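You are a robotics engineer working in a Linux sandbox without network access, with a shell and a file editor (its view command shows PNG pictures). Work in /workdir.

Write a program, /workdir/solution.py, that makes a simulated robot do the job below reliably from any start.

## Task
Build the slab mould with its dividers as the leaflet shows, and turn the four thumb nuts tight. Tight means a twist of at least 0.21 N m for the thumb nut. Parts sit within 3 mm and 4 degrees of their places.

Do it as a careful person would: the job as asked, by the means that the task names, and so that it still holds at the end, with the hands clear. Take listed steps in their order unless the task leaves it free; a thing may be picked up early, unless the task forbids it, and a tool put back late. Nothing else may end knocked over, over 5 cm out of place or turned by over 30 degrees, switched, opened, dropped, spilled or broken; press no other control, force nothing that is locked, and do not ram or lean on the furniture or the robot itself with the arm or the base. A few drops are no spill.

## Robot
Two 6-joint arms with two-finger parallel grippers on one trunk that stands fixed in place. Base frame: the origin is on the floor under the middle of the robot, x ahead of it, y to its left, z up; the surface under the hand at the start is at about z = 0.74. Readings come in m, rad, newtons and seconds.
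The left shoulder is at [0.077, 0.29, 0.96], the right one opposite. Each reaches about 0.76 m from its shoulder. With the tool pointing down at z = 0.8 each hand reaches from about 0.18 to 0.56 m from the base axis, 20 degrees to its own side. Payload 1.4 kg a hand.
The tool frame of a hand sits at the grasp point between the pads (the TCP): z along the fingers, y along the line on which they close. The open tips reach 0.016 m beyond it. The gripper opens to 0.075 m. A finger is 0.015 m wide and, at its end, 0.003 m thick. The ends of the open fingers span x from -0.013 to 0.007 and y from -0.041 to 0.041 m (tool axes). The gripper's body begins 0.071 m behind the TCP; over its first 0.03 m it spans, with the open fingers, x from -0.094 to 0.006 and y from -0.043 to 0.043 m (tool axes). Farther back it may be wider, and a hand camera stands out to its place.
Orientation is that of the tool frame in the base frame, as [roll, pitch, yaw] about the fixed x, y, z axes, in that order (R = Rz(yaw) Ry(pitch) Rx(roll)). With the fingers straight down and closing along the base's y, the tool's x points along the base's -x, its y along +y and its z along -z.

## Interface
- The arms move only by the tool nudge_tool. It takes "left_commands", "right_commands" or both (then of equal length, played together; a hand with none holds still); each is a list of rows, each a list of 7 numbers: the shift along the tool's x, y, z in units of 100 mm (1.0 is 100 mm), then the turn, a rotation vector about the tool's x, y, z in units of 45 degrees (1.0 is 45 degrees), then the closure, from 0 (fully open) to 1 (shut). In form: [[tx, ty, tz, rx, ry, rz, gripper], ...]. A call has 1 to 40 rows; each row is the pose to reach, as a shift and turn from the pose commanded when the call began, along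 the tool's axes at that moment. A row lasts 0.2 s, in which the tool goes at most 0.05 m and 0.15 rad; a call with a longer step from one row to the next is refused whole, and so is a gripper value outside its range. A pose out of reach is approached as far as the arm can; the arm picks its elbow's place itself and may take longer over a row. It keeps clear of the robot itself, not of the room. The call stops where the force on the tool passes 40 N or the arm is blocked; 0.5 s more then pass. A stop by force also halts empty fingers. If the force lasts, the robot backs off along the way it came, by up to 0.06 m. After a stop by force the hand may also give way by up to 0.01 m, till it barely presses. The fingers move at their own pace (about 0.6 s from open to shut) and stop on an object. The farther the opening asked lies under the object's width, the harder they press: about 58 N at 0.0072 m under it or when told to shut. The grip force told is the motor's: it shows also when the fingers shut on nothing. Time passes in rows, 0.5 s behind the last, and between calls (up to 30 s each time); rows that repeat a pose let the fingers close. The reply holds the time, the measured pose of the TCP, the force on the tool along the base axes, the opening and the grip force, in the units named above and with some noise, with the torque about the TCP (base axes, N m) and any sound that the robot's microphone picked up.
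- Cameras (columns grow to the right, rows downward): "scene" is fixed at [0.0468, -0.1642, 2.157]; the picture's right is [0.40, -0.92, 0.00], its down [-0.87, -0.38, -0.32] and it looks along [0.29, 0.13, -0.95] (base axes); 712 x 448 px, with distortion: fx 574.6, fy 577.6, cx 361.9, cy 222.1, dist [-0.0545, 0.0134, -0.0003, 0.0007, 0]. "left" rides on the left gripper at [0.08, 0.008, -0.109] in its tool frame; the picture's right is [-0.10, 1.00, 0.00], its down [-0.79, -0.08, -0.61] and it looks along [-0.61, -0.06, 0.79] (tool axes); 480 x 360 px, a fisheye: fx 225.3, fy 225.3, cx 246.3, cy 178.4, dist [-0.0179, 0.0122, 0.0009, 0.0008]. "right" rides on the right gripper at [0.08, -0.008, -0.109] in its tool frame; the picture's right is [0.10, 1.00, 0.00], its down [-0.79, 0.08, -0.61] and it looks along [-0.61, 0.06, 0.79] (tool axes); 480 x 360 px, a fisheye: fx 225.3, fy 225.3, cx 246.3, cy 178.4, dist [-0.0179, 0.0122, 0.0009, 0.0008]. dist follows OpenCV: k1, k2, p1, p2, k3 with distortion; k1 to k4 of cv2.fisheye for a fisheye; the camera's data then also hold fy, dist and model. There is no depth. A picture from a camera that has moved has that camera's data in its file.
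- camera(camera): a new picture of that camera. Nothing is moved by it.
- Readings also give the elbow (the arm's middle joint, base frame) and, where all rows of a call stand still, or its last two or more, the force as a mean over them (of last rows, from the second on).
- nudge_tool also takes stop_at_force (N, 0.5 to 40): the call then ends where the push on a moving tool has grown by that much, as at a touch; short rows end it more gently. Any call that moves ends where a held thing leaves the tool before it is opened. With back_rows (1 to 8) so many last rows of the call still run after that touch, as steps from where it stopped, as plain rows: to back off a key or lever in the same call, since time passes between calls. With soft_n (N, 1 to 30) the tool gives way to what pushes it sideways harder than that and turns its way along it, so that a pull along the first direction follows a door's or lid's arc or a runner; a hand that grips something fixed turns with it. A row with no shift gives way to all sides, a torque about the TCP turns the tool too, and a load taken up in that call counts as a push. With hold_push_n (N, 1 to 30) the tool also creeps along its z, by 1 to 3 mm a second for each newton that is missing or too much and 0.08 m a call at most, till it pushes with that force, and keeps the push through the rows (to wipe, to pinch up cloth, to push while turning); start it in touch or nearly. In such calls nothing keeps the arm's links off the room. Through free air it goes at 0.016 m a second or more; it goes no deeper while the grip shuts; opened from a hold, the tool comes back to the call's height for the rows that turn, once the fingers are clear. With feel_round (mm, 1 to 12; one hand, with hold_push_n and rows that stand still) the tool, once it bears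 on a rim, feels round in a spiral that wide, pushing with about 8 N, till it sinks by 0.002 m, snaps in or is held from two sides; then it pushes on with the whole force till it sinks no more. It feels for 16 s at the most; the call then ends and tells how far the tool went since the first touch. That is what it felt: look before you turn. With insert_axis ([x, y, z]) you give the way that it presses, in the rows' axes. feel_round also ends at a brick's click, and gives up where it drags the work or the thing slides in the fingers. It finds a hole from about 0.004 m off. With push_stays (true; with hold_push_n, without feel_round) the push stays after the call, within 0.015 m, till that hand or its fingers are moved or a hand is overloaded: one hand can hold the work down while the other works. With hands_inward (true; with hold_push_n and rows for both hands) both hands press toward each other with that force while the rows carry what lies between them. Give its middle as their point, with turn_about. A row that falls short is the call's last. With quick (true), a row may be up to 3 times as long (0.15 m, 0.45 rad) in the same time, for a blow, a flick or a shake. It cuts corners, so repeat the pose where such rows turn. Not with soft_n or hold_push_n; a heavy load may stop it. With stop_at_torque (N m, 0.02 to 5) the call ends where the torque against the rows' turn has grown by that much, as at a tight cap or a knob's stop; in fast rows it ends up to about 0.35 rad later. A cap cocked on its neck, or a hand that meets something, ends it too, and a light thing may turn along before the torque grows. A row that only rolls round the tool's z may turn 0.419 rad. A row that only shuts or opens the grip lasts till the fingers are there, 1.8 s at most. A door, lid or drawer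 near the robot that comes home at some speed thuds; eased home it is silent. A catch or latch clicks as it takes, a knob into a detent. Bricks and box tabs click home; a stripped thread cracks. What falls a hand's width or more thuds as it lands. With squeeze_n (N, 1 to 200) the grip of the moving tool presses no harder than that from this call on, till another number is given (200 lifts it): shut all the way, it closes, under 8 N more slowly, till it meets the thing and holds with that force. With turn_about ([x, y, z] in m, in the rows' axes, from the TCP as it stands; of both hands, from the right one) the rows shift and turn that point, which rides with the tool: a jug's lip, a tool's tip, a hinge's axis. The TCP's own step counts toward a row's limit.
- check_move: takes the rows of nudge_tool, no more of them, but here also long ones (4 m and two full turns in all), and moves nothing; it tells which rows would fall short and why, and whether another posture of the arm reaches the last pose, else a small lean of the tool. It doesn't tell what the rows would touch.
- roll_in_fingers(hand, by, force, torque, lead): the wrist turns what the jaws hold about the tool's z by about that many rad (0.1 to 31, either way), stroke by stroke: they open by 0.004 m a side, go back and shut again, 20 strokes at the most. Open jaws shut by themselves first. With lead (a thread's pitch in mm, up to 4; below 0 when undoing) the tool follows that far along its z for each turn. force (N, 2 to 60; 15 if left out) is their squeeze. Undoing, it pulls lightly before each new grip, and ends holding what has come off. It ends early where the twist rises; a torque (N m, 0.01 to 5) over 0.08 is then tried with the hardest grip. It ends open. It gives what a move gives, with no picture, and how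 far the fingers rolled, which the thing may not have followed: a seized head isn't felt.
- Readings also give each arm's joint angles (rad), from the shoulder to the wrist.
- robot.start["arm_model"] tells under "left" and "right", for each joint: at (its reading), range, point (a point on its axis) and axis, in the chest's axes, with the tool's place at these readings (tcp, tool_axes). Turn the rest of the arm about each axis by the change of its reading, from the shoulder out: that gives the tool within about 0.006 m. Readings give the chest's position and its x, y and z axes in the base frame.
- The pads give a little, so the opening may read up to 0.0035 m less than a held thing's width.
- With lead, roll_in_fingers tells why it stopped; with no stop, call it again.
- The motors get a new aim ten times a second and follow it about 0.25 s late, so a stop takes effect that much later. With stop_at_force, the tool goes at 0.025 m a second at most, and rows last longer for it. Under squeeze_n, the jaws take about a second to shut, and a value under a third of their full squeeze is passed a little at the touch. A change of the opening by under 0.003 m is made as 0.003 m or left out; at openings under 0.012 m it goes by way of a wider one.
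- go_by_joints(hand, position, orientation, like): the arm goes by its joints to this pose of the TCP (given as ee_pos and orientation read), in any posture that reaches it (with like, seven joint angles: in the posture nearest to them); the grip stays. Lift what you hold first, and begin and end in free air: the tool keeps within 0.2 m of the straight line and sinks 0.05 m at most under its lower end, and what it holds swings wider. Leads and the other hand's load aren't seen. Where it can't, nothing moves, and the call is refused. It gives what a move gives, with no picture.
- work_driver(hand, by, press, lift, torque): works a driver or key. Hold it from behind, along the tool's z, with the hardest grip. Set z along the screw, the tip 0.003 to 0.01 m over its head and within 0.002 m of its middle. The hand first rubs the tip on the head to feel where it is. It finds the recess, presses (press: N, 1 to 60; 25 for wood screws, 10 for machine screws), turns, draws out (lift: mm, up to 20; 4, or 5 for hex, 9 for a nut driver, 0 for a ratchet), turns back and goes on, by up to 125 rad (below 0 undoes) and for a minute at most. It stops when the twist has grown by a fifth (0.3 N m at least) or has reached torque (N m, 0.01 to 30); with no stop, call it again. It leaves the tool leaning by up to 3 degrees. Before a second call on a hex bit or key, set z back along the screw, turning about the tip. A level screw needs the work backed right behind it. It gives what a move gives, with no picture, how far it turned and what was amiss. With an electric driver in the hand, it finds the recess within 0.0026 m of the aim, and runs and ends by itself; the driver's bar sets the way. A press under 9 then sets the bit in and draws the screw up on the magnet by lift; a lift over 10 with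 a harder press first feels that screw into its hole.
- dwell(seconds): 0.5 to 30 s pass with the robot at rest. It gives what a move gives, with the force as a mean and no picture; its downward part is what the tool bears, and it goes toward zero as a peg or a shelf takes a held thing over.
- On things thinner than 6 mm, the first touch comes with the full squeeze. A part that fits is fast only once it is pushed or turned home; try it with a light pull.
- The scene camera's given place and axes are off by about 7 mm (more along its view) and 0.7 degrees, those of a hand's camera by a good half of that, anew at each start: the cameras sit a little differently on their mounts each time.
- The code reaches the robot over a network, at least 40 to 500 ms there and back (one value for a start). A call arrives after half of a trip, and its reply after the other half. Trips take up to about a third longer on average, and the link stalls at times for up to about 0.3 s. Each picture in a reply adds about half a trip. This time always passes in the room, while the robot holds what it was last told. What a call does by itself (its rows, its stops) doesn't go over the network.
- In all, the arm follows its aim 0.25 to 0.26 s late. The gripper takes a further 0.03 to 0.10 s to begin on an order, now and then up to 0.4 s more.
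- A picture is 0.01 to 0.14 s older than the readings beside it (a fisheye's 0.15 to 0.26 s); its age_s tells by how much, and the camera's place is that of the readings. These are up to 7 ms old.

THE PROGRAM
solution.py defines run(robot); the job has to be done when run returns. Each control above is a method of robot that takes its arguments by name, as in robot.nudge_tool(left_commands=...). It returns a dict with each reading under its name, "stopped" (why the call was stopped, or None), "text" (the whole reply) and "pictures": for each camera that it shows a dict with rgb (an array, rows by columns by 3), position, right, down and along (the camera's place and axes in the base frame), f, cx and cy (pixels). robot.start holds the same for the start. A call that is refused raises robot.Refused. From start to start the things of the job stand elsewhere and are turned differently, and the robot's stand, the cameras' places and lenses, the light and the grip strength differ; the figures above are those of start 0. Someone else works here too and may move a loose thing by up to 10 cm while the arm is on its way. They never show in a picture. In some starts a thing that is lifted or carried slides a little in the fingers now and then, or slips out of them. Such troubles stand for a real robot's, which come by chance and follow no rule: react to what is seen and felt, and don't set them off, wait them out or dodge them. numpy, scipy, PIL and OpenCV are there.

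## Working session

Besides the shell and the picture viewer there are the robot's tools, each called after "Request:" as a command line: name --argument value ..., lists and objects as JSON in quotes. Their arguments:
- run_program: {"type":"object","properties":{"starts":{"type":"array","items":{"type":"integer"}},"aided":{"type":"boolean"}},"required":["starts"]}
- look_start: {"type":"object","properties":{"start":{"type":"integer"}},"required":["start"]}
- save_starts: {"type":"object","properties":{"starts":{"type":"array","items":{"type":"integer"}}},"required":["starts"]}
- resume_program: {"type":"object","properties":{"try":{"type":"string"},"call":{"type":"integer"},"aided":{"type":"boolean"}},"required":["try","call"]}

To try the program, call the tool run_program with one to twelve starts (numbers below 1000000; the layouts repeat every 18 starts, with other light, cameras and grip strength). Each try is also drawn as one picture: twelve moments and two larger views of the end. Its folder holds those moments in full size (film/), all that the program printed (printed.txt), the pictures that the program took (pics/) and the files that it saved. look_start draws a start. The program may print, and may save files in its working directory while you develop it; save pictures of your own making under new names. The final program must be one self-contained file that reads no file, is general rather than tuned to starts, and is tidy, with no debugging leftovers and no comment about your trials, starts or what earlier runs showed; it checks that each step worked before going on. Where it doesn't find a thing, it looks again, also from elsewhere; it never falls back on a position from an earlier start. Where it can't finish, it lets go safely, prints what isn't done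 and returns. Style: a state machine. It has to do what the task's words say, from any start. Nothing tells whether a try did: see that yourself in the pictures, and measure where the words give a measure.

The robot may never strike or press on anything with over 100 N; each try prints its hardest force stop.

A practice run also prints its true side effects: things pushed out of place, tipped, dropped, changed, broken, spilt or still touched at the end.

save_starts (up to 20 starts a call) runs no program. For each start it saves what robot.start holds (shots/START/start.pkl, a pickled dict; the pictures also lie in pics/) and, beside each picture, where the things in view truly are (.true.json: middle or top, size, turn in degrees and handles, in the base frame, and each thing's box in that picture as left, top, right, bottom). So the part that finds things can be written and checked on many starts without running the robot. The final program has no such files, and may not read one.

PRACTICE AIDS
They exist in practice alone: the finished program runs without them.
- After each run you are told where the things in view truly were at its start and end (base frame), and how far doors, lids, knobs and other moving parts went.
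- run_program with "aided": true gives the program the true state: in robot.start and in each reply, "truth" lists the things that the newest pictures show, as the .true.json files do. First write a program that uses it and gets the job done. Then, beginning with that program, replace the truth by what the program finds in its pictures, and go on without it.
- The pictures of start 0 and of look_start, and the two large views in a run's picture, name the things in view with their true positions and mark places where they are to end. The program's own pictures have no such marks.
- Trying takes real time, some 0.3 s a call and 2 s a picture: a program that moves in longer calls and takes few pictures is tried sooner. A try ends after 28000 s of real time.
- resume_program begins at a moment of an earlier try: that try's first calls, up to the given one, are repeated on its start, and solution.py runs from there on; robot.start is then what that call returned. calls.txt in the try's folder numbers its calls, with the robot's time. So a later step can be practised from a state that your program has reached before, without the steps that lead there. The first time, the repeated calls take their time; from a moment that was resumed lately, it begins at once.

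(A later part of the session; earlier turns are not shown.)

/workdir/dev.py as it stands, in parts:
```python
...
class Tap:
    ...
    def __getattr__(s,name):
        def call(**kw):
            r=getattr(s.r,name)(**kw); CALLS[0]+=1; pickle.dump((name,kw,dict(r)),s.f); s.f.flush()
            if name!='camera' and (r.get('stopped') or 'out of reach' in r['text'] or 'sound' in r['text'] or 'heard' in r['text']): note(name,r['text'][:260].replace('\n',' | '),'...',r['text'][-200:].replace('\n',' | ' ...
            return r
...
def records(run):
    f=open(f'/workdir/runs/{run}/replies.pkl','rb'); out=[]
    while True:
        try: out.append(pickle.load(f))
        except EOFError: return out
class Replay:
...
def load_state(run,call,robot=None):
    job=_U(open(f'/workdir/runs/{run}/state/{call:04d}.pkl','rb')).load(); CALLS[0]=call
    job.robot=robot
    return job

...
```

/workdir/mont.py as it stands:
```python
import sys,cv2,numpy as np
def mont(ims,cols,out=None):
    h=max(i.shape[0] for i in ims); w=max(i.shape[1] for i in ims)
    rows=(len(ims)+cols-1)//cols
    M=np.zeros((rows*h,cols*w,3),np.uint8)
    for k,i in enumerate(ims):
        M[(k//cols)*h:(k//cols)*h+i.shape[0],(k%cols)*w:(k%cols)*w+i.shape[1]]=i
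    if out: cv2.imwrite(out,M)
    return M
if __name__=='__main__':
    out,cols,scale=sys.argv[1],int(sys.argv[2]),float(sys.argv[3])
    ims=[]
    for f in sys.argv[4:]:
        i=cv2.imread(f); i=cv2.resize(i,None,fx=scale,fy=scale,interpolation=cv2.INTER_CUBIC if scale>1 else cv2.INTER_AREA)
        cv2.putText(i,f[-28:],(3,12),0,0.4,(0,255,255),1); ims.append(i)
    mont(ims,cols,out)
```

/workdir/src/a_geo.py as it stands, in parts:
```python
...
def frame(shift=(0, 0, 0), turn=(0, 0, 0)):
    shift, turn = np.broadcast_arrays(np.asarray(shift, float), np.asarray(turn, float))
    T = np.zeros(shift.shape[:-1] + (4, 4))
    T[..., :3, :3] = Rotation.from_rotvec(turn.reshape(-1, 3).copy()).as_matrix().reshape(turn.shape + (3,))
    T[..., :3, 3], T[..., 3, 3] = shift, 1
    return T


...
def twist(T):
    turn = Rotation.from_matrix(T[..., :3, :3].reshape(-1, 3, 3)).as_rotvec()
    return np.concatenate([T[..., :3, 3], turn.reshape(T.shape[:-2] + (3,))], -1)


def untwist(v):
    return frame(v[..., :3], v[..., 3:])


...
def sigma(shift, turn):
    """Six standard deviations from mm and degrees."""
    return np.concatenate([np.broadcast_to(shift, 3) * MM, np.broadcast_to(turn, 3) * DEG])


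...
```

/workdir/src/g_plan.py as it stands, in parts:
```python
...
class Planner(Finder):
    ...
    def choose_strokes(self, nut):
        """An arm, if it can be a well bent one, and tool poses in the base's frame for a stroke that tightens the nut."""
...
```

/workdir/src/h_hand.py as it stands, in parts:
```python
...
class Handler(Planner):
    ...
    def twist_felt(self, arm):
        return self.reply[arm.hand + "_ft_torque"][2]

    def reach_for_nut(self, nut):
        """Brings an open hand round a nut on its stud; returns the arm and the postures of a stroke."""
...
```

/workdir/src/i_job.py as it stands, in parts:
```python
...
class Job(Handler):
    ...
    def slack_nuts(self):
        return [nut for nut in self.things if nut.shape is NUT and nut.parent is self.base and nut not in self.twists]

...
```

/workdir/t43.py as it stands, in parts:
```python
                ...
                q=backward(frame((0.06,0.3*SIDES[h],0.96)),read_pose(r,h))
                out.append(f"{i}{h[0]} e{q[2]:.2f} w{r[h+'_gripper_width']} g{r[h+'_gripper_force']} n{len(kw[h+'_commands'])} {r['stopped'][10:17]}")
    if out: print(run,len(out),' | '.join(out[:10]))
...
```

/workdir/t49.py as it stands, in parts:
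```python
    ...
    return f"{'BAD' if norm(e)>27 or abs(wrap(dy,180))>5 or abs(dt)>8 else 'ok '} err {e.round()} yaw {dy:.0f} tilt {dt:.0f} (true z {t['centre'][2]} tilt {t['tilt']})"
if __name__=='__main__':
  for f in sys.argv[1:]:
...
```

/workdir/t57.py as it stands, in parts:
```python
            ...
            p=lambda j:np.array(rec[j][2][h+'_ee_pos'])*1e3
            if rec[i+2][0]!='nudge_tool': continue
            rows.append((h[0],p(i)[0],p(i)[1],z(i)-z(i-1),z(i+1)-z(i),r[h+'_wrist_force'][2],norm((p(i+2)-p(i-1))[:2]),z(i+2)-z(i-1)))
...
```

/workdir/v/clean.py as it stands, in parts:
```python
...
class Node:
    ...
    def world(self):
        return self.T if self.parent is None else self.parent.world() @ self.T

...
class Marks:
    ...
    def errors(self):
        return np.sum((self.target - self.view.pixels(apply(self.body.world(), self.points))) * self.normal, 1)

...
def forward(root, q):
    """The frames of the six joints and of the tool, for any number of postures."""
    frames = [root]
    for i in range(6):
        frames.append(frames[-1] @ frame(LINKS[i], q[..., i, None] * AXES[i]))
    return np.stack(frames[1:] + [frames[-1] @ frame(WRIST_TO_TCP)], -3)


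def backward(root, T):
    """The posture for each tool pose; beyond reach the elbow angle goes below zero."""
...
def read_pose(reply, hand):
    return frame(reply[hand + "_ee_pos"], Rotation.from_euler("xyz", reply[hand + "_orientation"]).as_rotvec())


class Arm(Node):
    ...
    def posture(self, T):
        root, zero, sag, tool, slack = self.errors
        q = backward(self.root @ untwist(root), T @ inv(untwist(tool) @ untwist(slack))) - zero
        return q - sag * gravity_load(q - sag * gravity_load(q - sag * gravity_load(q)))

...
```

```bash
cd /workdir; python3 - <<'E'
from dev import *
rec=records('031_start149')
for i in range(34,66):
    n,kw,r=rec[i]
    if n!='camera': print(i,len(kw['right_commands']),round(kw['right_commands'][-1][6],2),r['right_ee_pos'],r['right_gripper_width'],r['right_wrist_force'],r['stopped'])
for c in (640,653,664):
    j=load_state('029_start149',c); a=j.arms[1]; print(c,(a.errors/np.array([sigma(1,1),np.full(6,DEG),np.full(6,DEG),sigma(1,1),sigma(1,1)])).round(2))
j=load_state('029_start149',653); a,s=j.choose_strokes(j.slack_nuts()[0]); a.errors[4]=0
print((forward(a.root,a.posture(j.base.world()@s))[::4,6,:3,3]*1e3).round(1), a.posture(j.base.world()@s)[::4].round(2))
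E
```

```text
34 13 0.25 [0.3703, -0.0283, 0.8381] 0.0556 [0.2, 1.4, -0.2] None
35 1 1.0 [0.3706, -0.0279, 0.8392] 0.0271 [1.3, 2.1, 1.8] None
36 20 1.0 [0.3719, -0.0294, 0.8342] 0.0271 [0.5, 0.6, 2.8] None
37 1 0.25 [0.3719, -0.0295, 0.8339] 0.0563 [1.0, 0.7, 0.7] None
38 21 0.25 [0.3696, -0.0277, 0.8376] 0.0563 [0.6, 0.4, 0.2] None
39 1 1.0 [0.3705, -0.0277, 0.8393] 0.0267 [-0.6, -2.6, 0.8] None
40 20 1.0 [0.3718, -0.0293, 0.8345] 0.0267 [0.3, -1.2, 2.6] None
41 1 0.25 [0.3723, -0.0292, 0.8344] 0.0556 [-1.0, -0.9, 0.8] None
42 21 0.25 [0.3704, -0.0268, 0.8379] 0.0556 [-0.2, 0.1, 0.2] None
43 1 1.0 [0.3706, -0.0279, 0.8395] 0.0268 [0.5, 1.4, 2.0] None
44 20 1.0 [0.3718, -0.0297, 0.8345] 0.0266 [1.3, -0.7, 2.3] None
45 1 0.25 [0.3724, -0.0288, 0.8346] 0.0556 [-0.1, 1.0, -0.2] None
46 21 0.25 [0.3704, -0.0279, 0.8384] 0.0556 [0.2, 1.1, 0.3] None
47 1 1.0 [0.3703, -0.0277, 0.8393] 0.0271 [-0.3, 0.7, 0.2] None
48 20 1.0 [0.3717, -0.03, 0.8344] 0.0271 [2.1, 0.5, 1.0] None
49 1 0.25 [0.3718, -0.0296, 0.8344] 0.0563 [0.8, -0.4, -0.9] None
50 21 0.25 [0.3707, -0.0278, 0.8378] 0.0563 [0.0, 1.8, -0.8] None
51 1 1.0 [0.3706, -0.028, 0.8392] 0.0271 [1.4, 1.2, 1.3] None
52 20 1.0 [0.3715, -0.0297, 0.8345] 0.0271 [0.5, 0.2, 2.9] None
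53 1 0.25 [0.3715, -0.0298, 0.8345] 0.0563 [0.9, -0.4, 1.3] None
54 21 0.25 [0.3687, -0.0278, 0.8375] 0.0563 [0.5, 1.0, -0.7] None
55 1 1.0 [0.3697, -0.0276, 0.8394] 0.0271 [-1.1, -1.4, 0.6] None
56 20 1.0 [0.3719, -0.0299, 0.8344] 0.027 [1.2, -1.0, 2.2] None
57 1 0.25 [0.3714, -0.0304, 0.8336] 0.0559 [0.9, 0.9, 1.0] None
58 21 0.25 [0.3711, -0.0279, 0.8377] 0.0559 [1.3, 0.7, 0.2] None
59 1 1.0 [0.3704, -0.0277, 0.838] 0.0267 [-0.6, 0.3, -0.4] None
60 20 1.0 [0.3718, -0.0295, 0.8335] 0.0266 [0.6, 0.6, 1.4] None
61 1 0.25 [0.3718, -0.0294, 0.8335] 0.0556 [1.3, 1.2, -0.8] None
62 21 0.25 [0.3694, -0.0275, 0.8373] 0.0556 [-0.8, -0.5, 0.4] None
63 1 1.0 [0.3701, -0.0274, 0.8383] 0.0267 [-2.9, -1.0, 0.0] None
64 20 1.0 [0.3728, -0.0268, 0.8339] 0.0266 [-1.7, -1.0, 0.3] stopped in row 12 (right hand): the torque grew by the amount asked; the commanded pose is now the measured one
65 1 0.25 [0.3728, -0.0268, 0.8344] 0.0556 [-1.3, -0.3, 0.1] None
640 [[ 2.44  1.53 -1.93 -0.04 -0.97 -0.04]
 [-1.14  0.32  0.09  2.03  2.58 -0.82]
 [ 0.    0.04  0.01  0.36 -0.46  0.  ]
 [ 0.03 -0.12 -1.01 -0.04 -0.14  0.01]
 [-0.1  -0.2   0.6   0.05 -0.01 -0.01]]
653 [[ 2.47  1.54 -1.94 -0.04 -0.97 -0.04]
 [-1.14  0.3   0.11  2.04  2.58 -0.82]
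 [ 0.    0.04  0.01  0.36 -0.45  0.  ]
 [ 0.05 -0.12 -1.03 -0.04 -0.14  0.01]
 [ 0.3   0.19 -0.18 -0.14  0.21  0.06]]
664 [[ 2.52  1.54 -1.94 -0.05 -0.95 -0.04]
 [-1.15  0.25  0.15  2.05  2.61 -0.83]
 [ 0.    0.04  0.    0.37 -0.5   0.  ]
 [ 0.03 -0.1  -0.92 -0.02 -0.14  0.01]
 [-0.    0.    0.    0.   -0.    0.  ]]
[[370.9 -27.8 839.7]
 [370.7 -27.5 839.4]
 [370.6 -27.4 838.9]
 [370.6 -27.3 838.3]
 [370.7 -27.3 837.5]
 [370.9 -27.5 836.8]
 [371.2 -27.7 836.1]
 [371.5 -28.1 835.6]
 [371.8 -28.5 835.2]
 [372.  -28.9 835. ]
 [372.2 -29.2 835.1]
 [372.4 -29.5 835.5]] [[ 0.83  0.54  1.47  1.08 -0.03 -1.96]
 [ 0.84  0.59  1.39  1.12 -0.03 -1.6 ]
 [ 0.84  0.65  1.3   1.16 -0.04 -1.26]
 [ 0.82  0.7   1.21  1.19 -0.04 -0.93]
 [ 0.79  0.74  1.14  1.22 -0.04 -0.6 ]
 [ 0.76  0.77  1.09  1.25 -0.03 -0.28]
 [ 0.73  0.78  1.07  1.25 -0.03  0.03]
 [ 0.7   0.77  1.09  1.25 -0.03  0.35]
 [ 0.66  0.74  1.14  1.22 -0.03  0.66]
 [ 0.64  0.7   1.21  1.19 -0.03  0.99]
 [ 0.62  0.65  1.3   1.15 -0.03  1.32]
 [ 0.62  0.59  1.39  1.12 -0.03  1.67]]
```

```bash
cd /workdir; python3 - <<'E'
from dev import *
for run,calls in (('031_start149',(8,12,36,40)),):
    rec=records(run)
    for i in calls:
        print(i); c=np.array(rec[i][1]['right_commands']); print((c[::3,:3]*100).round(1).T, (c[::3,3:6]*45).round(1).T,sep='\n')
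j=load_state('029_start149',653,Replay('031_start149',0))
CALLS[0]=653
nut=j.slack_nuts()[0]
a,s=j.reach_for_nut(nut); print((a.errors[4]/sigma(1,1)).round(2))
q1=a.posture(s); a.errors[4]=0; q0=a.posture(s)
print(((forward(a.root,q1)-forward(a.root,q0))[::4,6,:3,3]*1e3).round(1))
E
```

```text
8
[[-0.8 -1.2 -1.3 -1.  -0.3  0.1  0.4]
 [ 5.5  5.4  5.6  6.2  6.7  6.9  6.9]
 [ 6.2  6.8  7.9  9.9 10.9 10.7 10. ]]
[[  -1.    -1.1   -1.2   -1.2   -0.7   -0.    -0.5]
 [  -0.3   -0.1    0.2    1.1    2.1   -2.    -1.7]
 [   0.4   33.6   67.8  122.2  173.3 -153.4 -125.5]]
12
[[-0.2 -0.6 -0.6 -0.   0.9  1.4  1.7]
 [-0.  -0.2 -0.3  0.1  0.7  1.1  1.3]
 [ 1.5  2.2  3.4  5.3  6.2  6.1  5.4]]
[[   0.    -0.    -0.1   -0.2   -0.    -0.3   -0.4]
 [  -0.     0.     0.1    0.5    1.1   -1.    -0.7]
 [   4.7   37.1   71.   125.2  175.1 -152.3 -125. ]]
36
[[-0.2 -0.6 -0.6 -0.   0.9  1.4  1.7]
 [-0.  -0.2 -0.3  0.1  0.7  1.1  1.3]
 [ 1.5  2.2  3.4  5.3  6.2  6.1  5.4]]
[[   0.    -0.    -0.1   -0.2   -0.    -0.3   -0.4]
 [  -0.     0.     0.1    0.5    1.1   -1.    -0.7]
 [   4.7   37.1   71.   125.2  175.1 -152.3 -125. ]]
40
[[-0.2 -0.6 -0.6 -0.   0.9  1.4  1.7]
 [-0.  -0.2 -0.3  0.1  0.7  1.1  1.3]
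 [ 1.5  2.2  3.4  5.3  6.2  6.1  5.4]]
[[   0.    -0.    -0.1   -0.2   -0.    -0.3   -0.4]
 [  -0.     0.     0.1    0.5    1.1   -1.    -0.7]
 [   4.7   37.1   71.   125.2  175.1 -152.3 -125. ]]
[656] fit 1.4 side :0.08/4 side :0.25/16 long :0.79/110 short:0.37/54 short:0.69/99 short:0.68/80 clamp:0.70/153 clamp:0.53/17 thumb:0.35/34
[656]   poor [('side wall', 1.0), ('short divider', 0.95)]
[656] fit 1.5 side :0.08/4 short:0.68/99 short:0.65/80 clamp:0.70/153 clamp:0.53/17 thumb:0.35/34
[658] fit 1.1 side :0.00/5 side :0.38/16 short:0.39/57 short:0.54/100 short:0.67/79 clamp:0.74/146 clamp:0.55/20 thumb:0.32/34
[658]   poor [('side wall', 1.0), ('short divider', 0.95)]
[658] fit 1.1 side :0.00/5 short:0.54/100 short:0.68/79 clamp:0.74/146 clamp:0.50/20 thumb:0.35/34
[659]     miss [-0.3  0.8  0.1] [0.4 0.9 0.2] [  0.  -4. -15.   5.   4.   6.]
[-0.27  0.25  0.01  0.12 -0.04  0.03]
[[ 0.3  0.1  0. ]
 [ 0.4  0.  -0. ]
 [ 0.4 -0.1 -0. ]
 [ 0.3 -0.2 -0. ]
 [ 0.2 -0.3 -0. ]
 [ 0.1 -0.4 -0. ]
 [-0.  -0.4 -0. ]
 [-0.2 -0.3 -0. ]
 [-0.3 -0.3 -0. ]
 [-0.3 -0.1  0. ]
 [-0.4 -0.   0. ]
 [-0.3  0.1  0. ]]
```

```bash
cd /workdir; cat > t58.py <<'E'
from dev import *
def chain(run,h):
    rec=records(run); aim=read_pose(rec[0][2],h); out=[]; root=frame((0.06,0.3*SIDES[h],0.96))
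    for i,(n,kw,r) in enumerate(rec):
        if n!='nudge_tool' or h+'_commands' not in kw: continue
        rows=np.array(kw[h+'_commands']); new=aim@untwist(rows[-1,:6]/np.repeat([10,4/np.pi],3)); read=read_pose(r,h)
        cut=r['stopped'] or 'out of reach' in r['text']
        out.append(dict(i=i,cut=cut,aim=new,read=read,n=len(rows),before=aim,w=r[h+'_gripper_width'],g=r[h+'_gripper_force'],F=np.array(r[h+'_wrist_force']),kw=kw,root=root,tq=np.array(r[h+'_ft_torque'])))
        aim=read if cut else new
    return out
if __name__=='__main__':
  for o in chain(sys.argv[1],sys.argv[2]):
    if o['cut']: print(o['i'],'CUT',str(o['cut'])[:100])
    elif o['n']>8 and o['read'][2,3]>0.85:
        print(o['i'],o['read'][:3,3].round(2),'lag mm',((o['aim']-o['read'])[:3,3]*1e3).round(1),'rot',(twist(o['aim']@inv(o['read']))[3:]/DEG).round(1),'q',((backward(o['root'],o['aim'])-backward(o['root'],o['read']))*1e3).round(),o['F'])
E
python3 t58.py 029_start149 right | head -90
```

```text
9 [ 0.48 -0.27  0.97] lag mm [1.4 1.2 1.3] rot [-0.1 -0.3  0.2] q [ 3.  1. -4. -2. -2. -0.] [0.9 0.7 0. ]
11 [ 0.32 -0.33  0.99] lag mm [-0.6  0.2  0.8] rot [ 0.1  0.3 -0. ] q [-0.  2. -5.  8.  1.  0.] [-0.2  0.  -0.5]
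59 CUT stopped in row 4 (right hand): the force on the tool changed by as much as was asked; the commanded 
69 [ 0.48 -0.01  0.87] lag mm [ 0.9  1.5 -0.2] rot [-0.  -0.2 -0.3] q [ 2.  6. -9.  1. -5.  6.] [-1.3 -0.7  0. ]
103 [ 0.4  -0.    1.03] lag mm [1.3 0.5 0.3] rot [ 0.3 -0.1 -0.4] q [ 0.  4. -2. -5. -6.  5.] [0.3 0.5 0.2]
144 [ 0.33 -0.33  0.99] lag mm [-0.7  1.2 -0.4] rot [ 0.8 -0.2 -0.6] q [-6. -5.  6. -3. 15.  5.] [0.9 0.6 0.8]
156 [ 0.48 -0.1   0.88] lag mm [2.  3.  2.4] rot [ 1.1 -0.1 -0.2] q [-2.  1. -9. -3. 17.  4.] [-1.7 -0.2  0.3]
158 [ 0.33 -0.33  0.99] lag mm [-1.9  0.1  1. ] rot [ 0.4 -0.1 -1. ] q [-7. -7.  3.  4.  8. 11.] [1.1 0.5 0.5]
169 [0.37 0.07 0.88] lag mm [3.6 3.1 4.9] rot [ 0.9 -0.2 -0.6] q [ -4.   2. -19.   1.   6.   9.] [-1.3 -0.7 -0.3]
221 [0.51 0.06 0.87] lag mm [4.5 1.7 7.5] rot [ 0.9 -0.4 -0.6] q [ -3.   1. -23.   0.   5.  13.] [-2.  -1.5  0.2]
275 [0.42 0.07 0.86] lag mm [4.6 3.  4.2] rot [ 0.7 -0.3 -0.5] q [ -3.   8. -27.   5.   2.   7.] [-0.9 -1.  -0.4]
308 [0.47 0.05 0.86] lag mm [4.1 2.8 5.1] rot [ 0.8 -0.3 -0.8] q [ -1.  -0. -14.  -8.   2.  17.] [ 0.5  1.4 -0.7]
341 [ 0.52 -0.06  1.02] lag mm [-0.1 -0.8  4.8] rot [ 0.7  0.  -0.5] q [-3. -9.  0. -5.  3. 16.] [-1.5 -0.2 -0.9]
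373 [ 0.58 -0.06  0.89] lag mm [ 0.8 -0.2  4.1] rot [ 1.1  0.3 -0.5] q [ -1. -23.  52. -85.  13.  61.] [-2.3  0.3  0.6]
438 [ 0.53 -0.1   0.88] lag mm [ 1.3 -0.7  2. ] rot [ 0.4 -0.2 -0.8] q [ -2. -26.  50. -68.   8.  41.] [-2.6  1.   0.8]
473 [0.58 0.01 0.9 ] lag mm [3.7 0.4 8.6] rot [ 0.8 -1.  -0.6] q [ -1.  -8.  -2. -20.  -5.  15.] [ 2.1  0.1 -0.2]
475 [ 0.33 -0.33  0.99] lag mm [-2.7  1.1  1.9] rot [ 0.5  0.1 -0.4] q [-3. -8.  2.  9.  9.  4.] [ 1.5 -0.5  0.2]
486 [ 0.49 -0.01  0.95] lag mm [2.  1.9 6. ] rot [ 1.  -0.3 -0.6] q [ -1.  -6.  -3. -11.   5.  18.] [-0.8  0.2 -0.7]
503 [ 0.33 -0.33  0.99] lag mm [-2.   0.5  1.1] rot [ 0.5 -0.1 -0.6] q [-5. -8.  4.  3.  9.  5.] [ 0.7 -0.2  0.2]
516 [0.6  0.03 0.86] lag mm [4.3 1.6 7. ] rot [ 1.1 -0.4 -0.7] q [ -3.   2. -23.   5.   1.  16.] [-1.7 -1.3 -0.2]
518 [ 0.33 -0.33  0.99] lag mm [ 0.5  1.4 -0.2] rot [ 0.7 -0.1 -0.3] q [-2.  0. -0. -2. 12.  3.] [ 0.4 -0.6 -0.3]
529 [0.38 0.01 0.93] lag mm [1.  2.3 6.3] rot [ 1.  -0.4 -0. ] q [  1.  -9.  -1. -16.  10.  14.] [-0.2 -0.3  0.9]
642 [ 0.37 -0.03  0.87] lag mm [2.4 4.  4.3] rot [ 0.9 -0.1  0.1] q [ -1.   2. -21.   7.  11.   0.] [-0.3 -0.4  0.6]
655 [ 0.37 -0.03  0.86] lag mm [2.2 3.3 5. ] rot [ 0.9 -0.5 -0. ] q [-0. -7. -9. -1.  4.  0.] [ 0.1 -1.4 -0.4]
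668 [ 0.33 -0.33  0.99] lag mm [-1.3  0.7  2.5] rot [ 0.7 -0.3 -0.5] q [-7. -9. -1.  6. 13.  3.] [ 0.7  0.5 -0.3]
669 [0.38 0.01 0.9 ] lag mm [2.5 4.7 5.9] rot [ 1.1 -0.   0.1] q [ -1.   6. -32.  13.  14.   1.] [-0.8 -1.3  0.4]
671 [ 0.36 -0.04  0.86] lag mm [3.3 3.8 5.6] rot [ 0.8 -0.5  0. ] q [ -1.  -3. -18.   5.   4.  -1.] [-0.8 -0.7 -0.1]
685 [ 0.33 -0.34  0.99] lag mm [-1.9  1.5  3.1] rot [ 0.7 -0.3 -0.5] q [ -4. -11.  -1.   8.  13.   5.] [1.  0.6 0. ]
686 [ 0.38 -0.03  0.91] lag mm [1.3 4.1 4.2] rot [ 1.2 -0.2 -0.2] q [ 1. -4. -7. -5. 13.  6.] [-1.6 -0.9  0.1]
688 [ 0.36 -0.05  0.86] lag mm [1.8 3.  5. ] rot [ 0.7 -0.5 -0.1] q [ 1. -7. -9.  2.  2.  2.] [ 0.  -0.4 -0.1]
701 [ 0.33 -0.33  0.99] lag mm [-0.9  0.8  1.8] rot [ 0.7 -0.1 -0.6] q [-6. -3. -5.  8. 13.  5.] [ 1.2 -0.5  0.1]
702 [0.38 0.02 0.92] lag mm [0.8 1.6 5.6] rot [ 1.2 -0.  -0.3] q [-4. -9.  0. -6. 15.  8.] [-0.7 -0.6 -1.5]
704 [ 0.36 -0.05  0.86] lag mm [2.7 3.2 4.8] rot [ 0.6 -0.6 -0.2] q [  1.  -3. -15.   4.  -0.   4.] [-1.1  0.   1.2]
717 [ 0.33 -0.34  0.99] lag mm [-0.2  1.2  1.8] rot [ 0.7 -0.3 -0.6] q [-5. -4. -4.  4. 13.  6.] [-0.1  0.3  0. ]
718 [ 0.37 -0.04  0.9 ] lag mm [2.3 3.3 5.3] rot [ 1. -0. -0.] q [ -3.   0. -22.  10.  13.   0.] [-0.1 -0.2  0.7]
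721 [ 0.36 -0.06  0.86] lag mm [1.7 3.3 5.1] rot [ 0.5 -0.4  0. ] q [  2.  -5. -13.   6.   1.   2.] [-0.1 -0.5  0.5]
735 [ 0.33 -0.33  0.99] lag mm [-1.5  0.9  2.1] rot [ 0.7 -0.3 -0.7] q [-6. -8. -0.  5. 13.  6.] [-0.9  0.5  0.1]
736 [ 0.39 -0.06  0.92] lag mm [2.4 4.5 6.6] rot [ 1.4 -0.3 -0.3] q [  1.  -5.  -8. -11.  18.  16.] [-0.5 -0.4 -0.4]
738 [ 0.35 -0.07  0.86] lag mm [2.5 3.5 5.1] rot [ 0.6 -0.8  0. ] q [  3.  -7. -10.  -0.  -2.   2.] [ 0.3 -0.8 -0.5]
751 [ 0.33 -0.33  0.99] lag mm [-1.   0.7  1.6] rot [ 0.7 -0.2 -0.7] q [-7. -6. -1.  4. 13.  6.] [-0.9  0.2  0.2]
752 [ 0.38 -0.05  0.88] lag mm [2.6 4.6 4. ] rot [ 1.2 -0.3 -0.3] q [ -0.  -1. -16.  -1.  12.   7.] [ 0.6 -0.5  0.4]
754 [ 0.35 -0.08  0.86] lag mm [2.6 4.1 4.1] rot [ 0.5 -0.4  0. ] q [  2.   0. -18.   6.   2.   1.] [ 0.1  0.1 -0.1]
761 CUT stopped in row 15 (right hand): the torque grew by the amount asked; the commanded pose is now the m
789 CUT stopped in row 6 (right hand): the torque grew by the amount asked; the commanded pose is now the me
815 CUT stopped in row 4 (right hand): the force on the tool changed by as much as was asked; the commanded 
818 [ 0.4  -0.12  0.89] lag mm [ 1.3 -1.8  1.8] rot [ 0.1  0.2 -0.2] q [ -7.   3. -11.  13.   4.  -4.] [ 0.6 -0.3  0.7]
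819 [ 0.33 -0.33  0.99] lag mm [-0.1 -2.3 -0.5] rot [ 0.3  0.4 -0.1] q [-10.   7.  -5.   5.   4.  -8.] [ 1.  -0.2 -1.1]
823 [ 0.36 -0.18  0.87] lag mm [1.2 0.6 0.9] rot [1.  0.1 0.4] q [ -3.  15. -16.  21.  16. -23.] [ 0.3 -0.5 -0.3]
825 [ 0.33 -0.33  0.99] lag mm [-0.5 -3.2 -0.7] rot [ 0.2  0.2 -0.4] q [-13.   2.   1.   0.   3.  -6.] [-0.1  0.  -0.1]
835 [0.47 0.16 0.88] lag mm [1.1 1.3 2.6] rot [ 0.9  0.1 -0.2] q [ -2.  -3.   2. -10.   7.  10.] [-1.9 -1.   0.1]
840 CUT stopped in row 7 (right hand): the force on the tool changed by as much as was asked; the commanded 
846 [ 0.33 -0.33  0.99] lag mm [-1.6 -3.3  2.7] rot [-0.3  0.4 -0.2] q [ -8.   1. -11.  16.  -6.  -5.] [ 0.4 -1.1  1.3]
945 [ 0.5  -0.06  0.88] lag mm [-0.1 -3.8  0. ] rot [-0.3  0.1  0.1] q [-5. -9. 16. -5. -3. -8.] [-2.4 -0.8 -0.9]
960 [ 0.5  -0.06  0.86] lag mm [-1.5 -3.9 -0.1] rot [-0.   0.5 -0.4] q [-7. -7. 12.  2.  4.  1.] [-2.  -0.5  0.2]
1031 CUT stopped in row 11 (right hand): the torque grew by the amount asked; the commanded pose is now the m
1054 [ 0.33 -0.34  0.99] lag mm [-1.7  1.3 -0.1] rot [ 0.2 -0.1 -0.2] q [ 2. -9. 10. -3.  3.  6.] [ 0.1 -0.3  0.4]
```

```bash
cd /workdir; ls; wc -l src/*; cat solution.py; cat stub.py; cat t58.py
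```

```text
K.pkl
__pycache__
build.py
cal0.pkl
cal1.pkl
cal2.pkl
cam.py
cases
cases.sh
dev.py
dims.py
donors.pkl
dry.sh
ed.py
fake.py
ft.py
lay.py
lg.sh
lib.py
mont.py
old
pairs.pkl
pics
plot.py
rk.py
runs
shots
solution.py
src
src_bak_0245
src_bak_0340
src_bak_0555
src_v1
src_v2
start0
stub.py
syn.py
t1.py
t10.py
t11.py
t12.py
t13.py
t14.py
t15.py
t16.py
t17.py
t18.py
t19.py
t2.py
t20.py
t21.py
t22.py
t23.py
t24.py
t25.py
t26.py
t27.py
t28.py
t29.py
t3.py
t30.py
t31.py
t32.py
t33.py
t34.py
t35.py
t36.py
t37.py
t4.py
t40.py
t41.py
t42.py
t43.py
t44.py
t45.py
t46.py
t47.py
t48.py
t49.py
t5.py
t50.py
t51.py
t52.py
t53.py
t54.py
t55.py
t56.py
t57.py
t58.py
t6.py
t7.py
t8.py
t9.py
tex.py
tr.py
tri.py
tt.py
v
   119 src/a_geo.py
   166 src/b_shapes.py
   346 src/c_vision.py
   102 src/d_kin.py
   348 src/e_arm.py
   307 src/f_find.py
   437 src/g_plan.py
   384 src/h_hand.py
   294 src/i_job.py
  2503 total
import sys
sys.path.insert(0,'/workdir')
from dev import *
def run(robot):
    if robot.start['t']>900:
        go(robot,resume=('029_start149',653),stop=lambda j:len(j.twists)>=2)
    else:
        go(robot,resume=('029_start160',205),prep=lambda j:setattr(j,'state','give_up'))
import sys
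sys.path.insert(0,'/workdir')
from dev import *
def run(robot):
    go(robot)
from dev import *
def chain(run,h):
    rec=records(run); aim=read_pose(rec[0][2],h); out=[]; root=frame((0.06,0.3*SIDES[h],0.96))
    for i,(n,kw,r) in enumerate(rec):
        if n!='nudge_tool' or h+'_commands' not in kw: continue
        rows=np.array(kw[h+'_commands']); new=aim@untwist(rows[-1,:6]/np.repeat([10,4/np.pi],3)); read=read_pose(r,h)
        cut=r['stopped'] or 'out of reach' in r['text']
        out.append(dict(i=i,cut=cut,aim=new,read=read,n=len(rows),before=aim,w=r[h+'_gripper_width'],g=r[h+'_gripper_force'],F=np.array(r[h+'_wrist_force']),kw=kw,root=root,tq=np.array(r[h+'_ft_torque'])))
        aim=read if cut else new
    return out
if __name__=='__main__':
  for o in chain(sys.argv[1],sys.argv[2]):
    if o['cut']: print(o['i'],'CUT',str(o['cut'])[:100])
    elif o['n']>8 and o['read'][2,3]>0.85:
        print(o['i'],o['read'][:3,3].round(2),'lag mm',((o['aim']-o['read'])[:3,3]*1e3).round(1),'rot',(twist(o['aim']@inv(o['read']))[3:]/DEG).round(1),'q',((backward(o['root'],o['aim'])-backward(o['root'],o['read']))*1e3).round(),o['F'])
```

```bash
cd /workdir; cat src/e_arm.py
```

```text
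# ---------------------------------------------------------------- the robot among the things

# An arm's errors: its root, its joints' zeros, their sag per N m, its tool, and what changes with posture.
SLACK = sigma(0.8, 0.2)
ARM_DOUBT = np.concatenate([sigma(4, 0.6), np.full(6, 2.5 * DEG), np.array([0, 0.3, 0.3, 1, 1, 0]) * DEG,
                            sigma(2.5, 0.7), SLACK])
STRIDE, TURN_STRIDE = 0.04, 0.12
GUARD_FORCE = 16
FURNITURE = [Node(frame(), shape=Shape("furniture", boxes=[box])) for box in (
    (-500, 1500, -1500, 1500, 0, TABLE / MM), (-300, 160, -420, 420, 0, 890), (-300, 70, -70, 70, 0, 1500))]


def read_pose(reply, hand):
    return frame(reply[hand + "_ee_pos"], Rotation.from_euler("xyz", reply[hand + "_orientation"]).as_rotvec())


class Arm(Node):
    """As a node, an arm is the true pose of its tool. Postures are joint angles as the motors read them."""

    def __init__(self, hand, reply):
        super().__init__(frame())
        self.hand, self.side = hand, SIDES[hand]
        self.root = frame((0.06, 0.3 * self.side, 0.96))
        self.errors = np.zeros((5, 6))
        self.aim = read_pose(reply, hand)
        self.mount = inv(self.aim) @ Picture(reply["pictures"][hand]).given
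        self.camera = Node(self.mount, self)
        self.lens = Picture(reply["pictures"][hand])
        self.white, self.opening, self.held, self.span = None, WIDEST, None, 0.0
        self.width = reply[hand + "_gripper_width"]
        self.stand(self.aim)

    def stand(self, read):
        self.q = backward(self.root, read)
        self.T = self.frames(self.q)[6]

    def frames(self, q, errors=None):
        root, zero, sag, tool, slack = self.errors if errors is None else errors
        frames = forward(self.root @ untwist(root), q + zero + sag * gravity_load(q))
        frames[..., 6, :, :] = frames[..., 6, :, :] @ untwist(tool) @ untwist(slack)
        return frames

    def posture(self, T):
        root, zero, sag, tool, slack = self.errors
        q = backward(self.root @ untwist(root), T @ inv(untwist(tool) @ untwist(slack))) - zero
        return q - sag * gravity_load(q - sag * gravity_load(q - sag * gravity_load(q)))

    def aimed(self):
        """The posture that the arm was last told to take."""
        return backward(self.root, self.aim)

    def lag(self):
        """From where the tool is to where it was told to be."""
        return self.frames(self.aimed())[6, :3, 3] - self.T[:3, 3]

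    def has_lost(self):
        return self.held is not None and self.width < self.span / 2

    def cloud(self, postures):
        return np.vstack([apply(limb.T, limb.shape.filling(0.04)) for q in postures for limb in self.standing(q)])

    def standing(self, q):
        """The arm's limbs and load as they would be at a posture."""
        frames = self.frames(q)
        load = [Node(frames[6] @ self.held.T, shape=self.held.shape)] if self.held else []
        fingers = Node(frames[6], shape=finger_shape(round(self.width / MM)))
        return [Node(frames[link], shape=shape) for link, shape, _ in LIMBS] + [fingers] + load

    def sensitivity(self):
        tools = np.array([self.frames(self.q, self.errors + step)[6] for step in np.eye(30).reshape(30, 5, 6) * 1e-6])
        return twist(inv(self.frames(self.q)[6]) @ tools).T / 1e-6

    def correct(self, change, fitted=None):
        self.errors = self.errors + change.reshape(5, 6)
        if fitted is not None:
            self.errors[4] = twist(untwist(self.errors[4]) @ inv(self.frames(self.q)[6]) @ fitted)
        self.T = self.frames(self.q)[6]

    def pieces(self, for_own_camera):
        """Convex clouds of points that cover what of the arm may get into a picture."""
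        fingers = [finger_points(side, self.width, self.width) for side in (-1, 1)]
        pieces = [apply(self.T, points[half]) for points in fingers
                  for half in (points[:, 2] > -0.014, points[:, 2] < -0.013)]
        frames = self.frames(self.q)
        return pieces + [apply(frames[link], points) for link, points in (LIMB_POINTS[1:2] if for_own_camera else LIMB_POINTS)]


def gaps(points, bodies, far=0.06):
    """The distance from each point to the nearest of the bodies."""
    flat = points.reshape(-1, 3)
    gap = np.full(len(flat), far)
    for body in bodies:
        shape, local = body.shape, apply(inv(body.world()), flat)
        near = np.flatnonzero(np.all((local > shape.low - far) & (local < shape.high + far), 1))
        gap[near] = np.minimum(gap[near], box_gap(local[near, None], shape.boxes[:, 0], shape.boxes[:, 1]).min(1))
    return gap.reshape(points.shape[:-1])


class Station:
    """Moves the arms, takes pictures and keeps track of where everything is."""

    def __init__(self, robot):
        self.robot, self.reply, self.belief = robot, robot.start, Belief()
        self.arms = [Arm(hand, robot.start) for hand in SIDES]
        self.things, self.obstacles, self.missing = [], list(FURNITURE), []
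        self.random = np.random.default_rng(0)
        self.scene = Node(Picture(robot.start["pictures"]["scene"]).given)
        self.belief.loosen(self.scene, sigma((8, 8, 15), 0.8))
        for arm in self.arms:
            self.belief.loosen(arm, ARM_DOUBT)
            self.belief.loosen(arm.camera, sigma(3.5, 0.4))

    def other(self, arm):
        return self.arms[arm is self.arms[0]]

    def holder(self):
        return next((arm for arm in self.arms if arm.held), None)

    def family(self, thing):
        return [node for node in self.things if thing in node.chain()]

    # ------------------------------------------------------------ moving

    def take(self, reply):
        self.reply = reply
        for arm in self.arms:
            read = read_pose(reply, arm.hand)
            keep = np.exp(-norm(backward(arm.root, read) - arm.q) / 0.7)
            noise = np.r_[np.zeros(24), SLACK * np.sqrt(1 - keep ** 2)]
            self.belief.loosen(arm, noise, np.r_[np.ones(24), np.full(6, keep)])
            arm.errors[4] *= keep
            arm.stand(read)
            arm.width = reply[arm.hand + "_gripper_width"]

    def send(self, aims, **options):
        """Plays one row for each of the arms' aims; returns why it was cut short, if it was."""
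        rows = {}
        for arm, poses in aims.items():
            steps = twist(inv(arm.aim) @ poses) * np.repeat([10, 4 / np.pi], 3)
            rows[arm.hand + "_commands"] = [step + [1 - arm.opening / WIDEST] for step in steps.tolist()]
        reply = self.robot.nudge_tool(**rows, **options)
        self.take(reply)
        cut = reply["stopped"] or ("out of reach" in reply["text"] and "out of reach")
        for arm, poses in aims.items():
            arm.aim = read_pose(reply, arm.hand) if cut else poses[-1]
        for arm in self.arms:
            if arm.has_lost():
                raise Trouble(f"the {arm.held.shape.name} has slipped out of the {arm.hand} hand")
        if cut and "the other arm" in reply["text"]:
            raise Trouble("the arms are in each other's way")
        return cut

    def follow(self, paths, stride=STRIDE, turn=TURN_STRIDE, rest=1, **options):
        """Takes each arm through its postures, gently starting and ending, at most a stride and a turn in each row."""
        paths = {arm: np.vstack([arm.aimed(), q]) for arm, q in paths.items()}
        effort, joint_stride = 1e-9, np.maximum(2.5 * stride, 0.05)
        for arm, q in paths.items():
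            poses = forward(arm.root, q)[:, 6]
            steps = twist(inv(poses[:-1]) @ poses[1:])
            effort = np.maximum(effort, np.max([norm(steps[:, :3]) / stride, norm(steps[:, 3:]) / turn,
                                                np.abs(np.diff(q[:, :5], axis=0)).max(1) / joint_stride], 0))
        effort, run_up = np.r_[0, np.cumsum(effort)], np.ceil(np.max(stride) / 0.0125)
        for count in itertools.count(1):
            pace = np.minimum(np.minimum(np.arange(1, count + 1), np.arange(count, 0, -1)) / run_up, 1)
            if pace.sum() >= effort[-1]:
                break
        stops = np.cumsum(np.r_[pace, np.zeros(rest)]) * effort[-1] / pace.sum()
        aims = {arm: forward(arm.root, np.stack([np.interp(stops, effort, joint) for joint in q.T], 1))[:, 6]
                for arm, q in paths.items()}
        for first in range(0, len(stops), 40):
            cut = self.send({arm: poses[first:first + 40] for arm, poses in aims.items()}, **options)
            if cut and any(name.startswith("stop_at") for name in options):
                return cut
            if cut:
                raise Trouble(f"a move was cut short: {cut}")
        return None

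    def line(self, arm, *poses):
        """Aims that take the tool along straight lines, with allowance for how far it trails them."""
        corners = [arm.T, *poses]
        q = arm.posture(np.concatenate([between(A, B, np.linspace(0.1, 1, 10)) for A, B in zip(corners, poses)]))
        if leeway(q[-1]) < -0.04:
            raise Trouble("a pose is out of reach")
        return within_limits(within_limits(q) + (arm.aimed() - arm.q) * (norm(arm.lag()) < 0.03))

    def straight(self, arm, *poses, stride=0.02, **options):
        return self.follow({arm: self.line(arm, *poses)}, stride, **options)

    def settle(self, arm, T, tolerance=0.7 * MM, tries=3):
        """Moves on until the tool and its load are this near the pose; returns whether its way was free."""
        points = apply(arm.held.T, arm.held.shape.filling(1)) if arm.held else 0.03 * np.eye(3)
        for _ in range(tries):
            miss = apply(arm.T, points) - apply(T, points)
            note("    miss", (miss.mean(0) / MM).round(1), (np.abs(miss).max(0) / MM).round(1), ((arm.aimed() - arm.q) * 1e3).round())  #dbg
            if norm(miss * [1, 1, 0.5]).max() < tolerance:
                break
            if self.straight(arm, T, stride=0.01, rest=0, stop_at_force=GUARD_FORCE):
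                return False
        return True

    def grip(self, arms, opening, squeeze=200):
        for arm in arms:
            arm.opening = opening
        self.send({arm: arm.aim[None] for arm in arms}, squeeze_n=squeeze)

    def relax(self, arms):
        """Takes the strain out of arms that have pushed or pulled."""
        self.follow({arm: arm.q[None] for arm in arms}, rest=0)

    def room(self, arm, q, openings, ignore=(), laden=True, shy=True):
        """For each posture, how much room the arm and its load have beyond a safe margin."""
        frames = arm.frames(q)
        near = np.vstack([finger_points(side, min(openings), max(openings), 4) for side in (-1, 1)])
        margin = np.interp(-near[:, 2], (0, 0.07), (0.0004, 0.004))
        if arm.held and laden:
            near = np.vstack([near, apply(arm.held.T, arm.held.shape.filling(0.012))])
        points = np.concatenate([apply(frames[..., 6, :, :], near)] + [
            apply(frames[..., link, :, :], cloud) for link, cloud in LIMB_POINTS], -2)
        margin = np.r_[margin, np.zeros(len(near) - len(margin)), np.full(points.shape[-2] - len(near), 0.006)]
        bodies = [body for body in self.things + self.obstacles if body is not arm.held and body not in ignore]
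        room = (gaps(points, bodies) - margin).min(-1)
        other = self.other(arm)
        return np.minimum(room, gaps(points, other.standing(other.q)).min(-1) - 0.02) if shy else room

    def route(self, arm, start, goal):
        """Postures from start to goal, with the arm raised on the way as far as it takes, and the room at each."""
        share = np.linspace(0, 1, 25)
        progress, hump = share ** 2 * (3 - 2 * share), np.sin(np.pi * share) ** 0.8
        best = (-np.inf, None)
        for rise, fold in ((0, 0), (0.1, 0), (0.2, 0.05), (0.3, 0.15), (0.45, 0.35), (0.7, 0.8)):
            q = start + np.outer(progress, goal - start) + np.outer(hump, [0, -rise, fold, 0.7 * (rise - fold), 0, 0])
            q[1:-1] = within_limits(q[1:-1])
            room = self.room(arm, q, (arm.width, max(arm.width, arm.opening)))
            needed = np.minimum(np.minimum(room[0] + 0.03 * progress, room[-1] + 0.03 * progress[::-1]) + 0.006 * hump ** 3, 0.008)
            wanted = np.minimum(np.minimum(room[0] + 0.12 * share, room[-1] + 0.12 * share[::-1]), 0.032)
            worth = np.min(room - wanted) - 0.01 * rise
            if room[-1] > -0.003 and np.all(room > needed - 0.0015) and worth > best[0]:
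                best = (worth, (q, room))
            if room[-1] < -0.003 or best[0] > -0.01 * rise - 0.002:
                break
        return best[1]

    def detour(self, arm, goal):
        """Two routes to the goal, by way of the arm's home or of some posture near either end; or none."""
        ends = np.array([arm.aimed(), goal] * 40)
        stops = np.vstack([self.home(arm), within_limits(ends + self.random.normal(0, 0.25, ends.shape))])
        for stop in stops[self.room(arm, stops, [WIDEST]) > 0.02][:20]:
            last = self.route(arm, stop, goal)
            first = last and self.route(arm, arm.aimed(), stop)
            if first:
                return [first, last]
        return []

    def home(self, arm):
        return arm.posture(planar(0.32, 0.33 * arm.side, 0.99, 0) @ DOWN)

    def make_way(self, arm, *poses):
        """Sends the other arm home if this one would come near it at any of the tool poses."""
        other = self.other(arm)
        if gaps(arm.cloud(arm.posture(np.array(poses))), other.standing(other.q)).min() < 0.055:
            self.travel(other, self.home(other))

    def rise(self, arm, height, way=Z):
        """Goes straight up, or another way, as far as the arm reaches."""
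        poses = slide(way, np.linspace(0, height, 12)) @ arm.T
        spare = leeway(arm.posture(poses))
        self.straight(arm, poses[np.sum(np.cumprod(spare[1:] > min(spare[0], 0) - 0.02))])

    def travel(self, arm, goal, right_of_way=True):
        """Goes through free air, slowly where there is little room; the other arm makes way if it has to."""
        if norm(goal - arm.aimed()) < 0.005:
            return
        direct, other = self.route(arm, arm.aimed(), goal), self.other(arm)
        if not direct and right_of_way:
            with contextlib.suppress(Trouble):
                self.travel(other, self.home(other), False)
            direct = self.route(arm, arm.aimed(), goal)
        legs = [direct] if direct else self.detour(arm, goal)
        if not legs:
            raise Trouble(f"the {arm.hand} arm has no free way")
        for q, room in legs:
            self.follow({arm: q}, np.clip(0.008 + np.convolve(room, np.ones(3) / 3, "same"), 0.012, STRIDE))

    # ------------------------------------------------------------ looking

    def gauge_camera(self, arm, picture):
        """Finds how the camera sits on the gripper from where it sees the fingers."""
        view = View(picture, arm.camera)
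        fingers = [Node(slide(Y, side * arm.width / 2), arm, FINGER_EDGES[side]) for side in (-1, 1)]
        fit = self.belief.fit([(view, finger) for finger in fingers], [], reaches=(16, 12, 8, 5, 3, 2.5))
        note("fingers", arm.hand, round(fit.support(*fingers), 2), (twist(inv(arm.mount) @ fit.after[-1]) / sigma(1, 1)).round(2))  #dbg
        if fit.support(*fingers) > 0.5:
            self.belief.absorb(fit)

    def photograph(self, arm=None, gauge=False):
        """A view from the arm's camera, or from the scene camera."""
        name = arm.hand if arm else "scene"
        picture = Picture(self.robot.camera(camera=name)["pictures"][name], arm.white if arm else None)
        if arm and arm.white is None:
            arm.white = picture.white
        if gauge:
            self.gauge_camera(arm, picture)
        pieces = [piece for each in self.arms for piece in each.pieces(each is arm)]
        return View(picture, arm.camera if arm else self.scene, pieces)

    def presence(self, thing, views):
        """How far the views show the thing's colour where it should be, from 0 to 1; 1 if they show too little."""
        points, likes = apply(thing.world(), thing.shape.core), []
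        for view in views:
            pixels = view.pixels(points)
            seen = first_hit(view.camera.world()[:3, 3], points, self.things)[1] == self.things.index(thing)
            likes += list(sample(view.picture.looks(thing.shape.colour), pixels[seen & view.clear(pixels)]))
        return np.mean(likes) if len(likes) > len(points) / 3 else 1.0

    def confirmed(self, thing, fit, views):
        """Whether enough of the thing's outline was found; a black nut loses much of its own in its shadow."""
        support = fit.support(thing)
        return support >= 0.4 or (support >= 0.25 and thing.shape is NUT and self.presence(thing, views) > 0.9)

    def observe(self, views, within=0.45, skip=(), reaches=NEAR_SEARCH):
        """Updates all that the views show and returns it; things that are not where they were are noted as missing."""
        pairs = [(view, thing) for view in views for thing in self.things
                 if thing not in skip and norm(thing.world()[:3, 3] - view.camera.world()[:3, 3]) < within
                 and view.clear(view.pixels(apply(thing.world(), thing.shape.points[::7]))).any()]
        while pairs:
            fit = self.belief.fit(pairs, self.things, reaches=reaches)
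            if fit.support(*fit.found) < 0.5 and reaches is NEAR_SEARCH:
                note("  relocalising", round(fit.support(*fit.found), 2))  #dbg
                reaches = WIDE_SEARCH
                for arm in {view.camera.parent for view in views} - {None}:
                    self.belief.loosen(arm, np.r_[np.zeros(24), 5 * SLACK])
                continue
            note("fit", round(fit.surprise, 1), " ".join(f"{t.shape.name[:5]}:{fit.support(t):.2f}/{n}" for t, n in fit.expected.items() if n and (fit.support(t) < 0.8 or t.parent in self.arms)))  #dbg
            show(views, fit)  #dbg
            poor = [thing for thing, count in fit.expected.items() if count >= 12 and not self.confirmed(thing, fit, views)]
            if not poor:
                self.belief.absorb(fit)
                seen = [thing for thing, count in fit.found.items() if count >= 6]
                self.missing = [thing for thing in self.missing if not any(thing in node.chain() for node in seen)]
                return seen
            note("  poor", [(t.shape.name, round(float(self.presence(t, views)), 2)) for t in poor])  #dbg
            self.missing += [thing for thing in poor if thing not in self.missing and thing.is_loose()
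                             and self.presence(thing, views) < 0.45]
            pairs = [pair for pair in pairs if pair[1] not in poor]
        return []

    def look(self, *arms, **options):
        return self.observe([self.photograph(arm) for arm in arms], **options)
```

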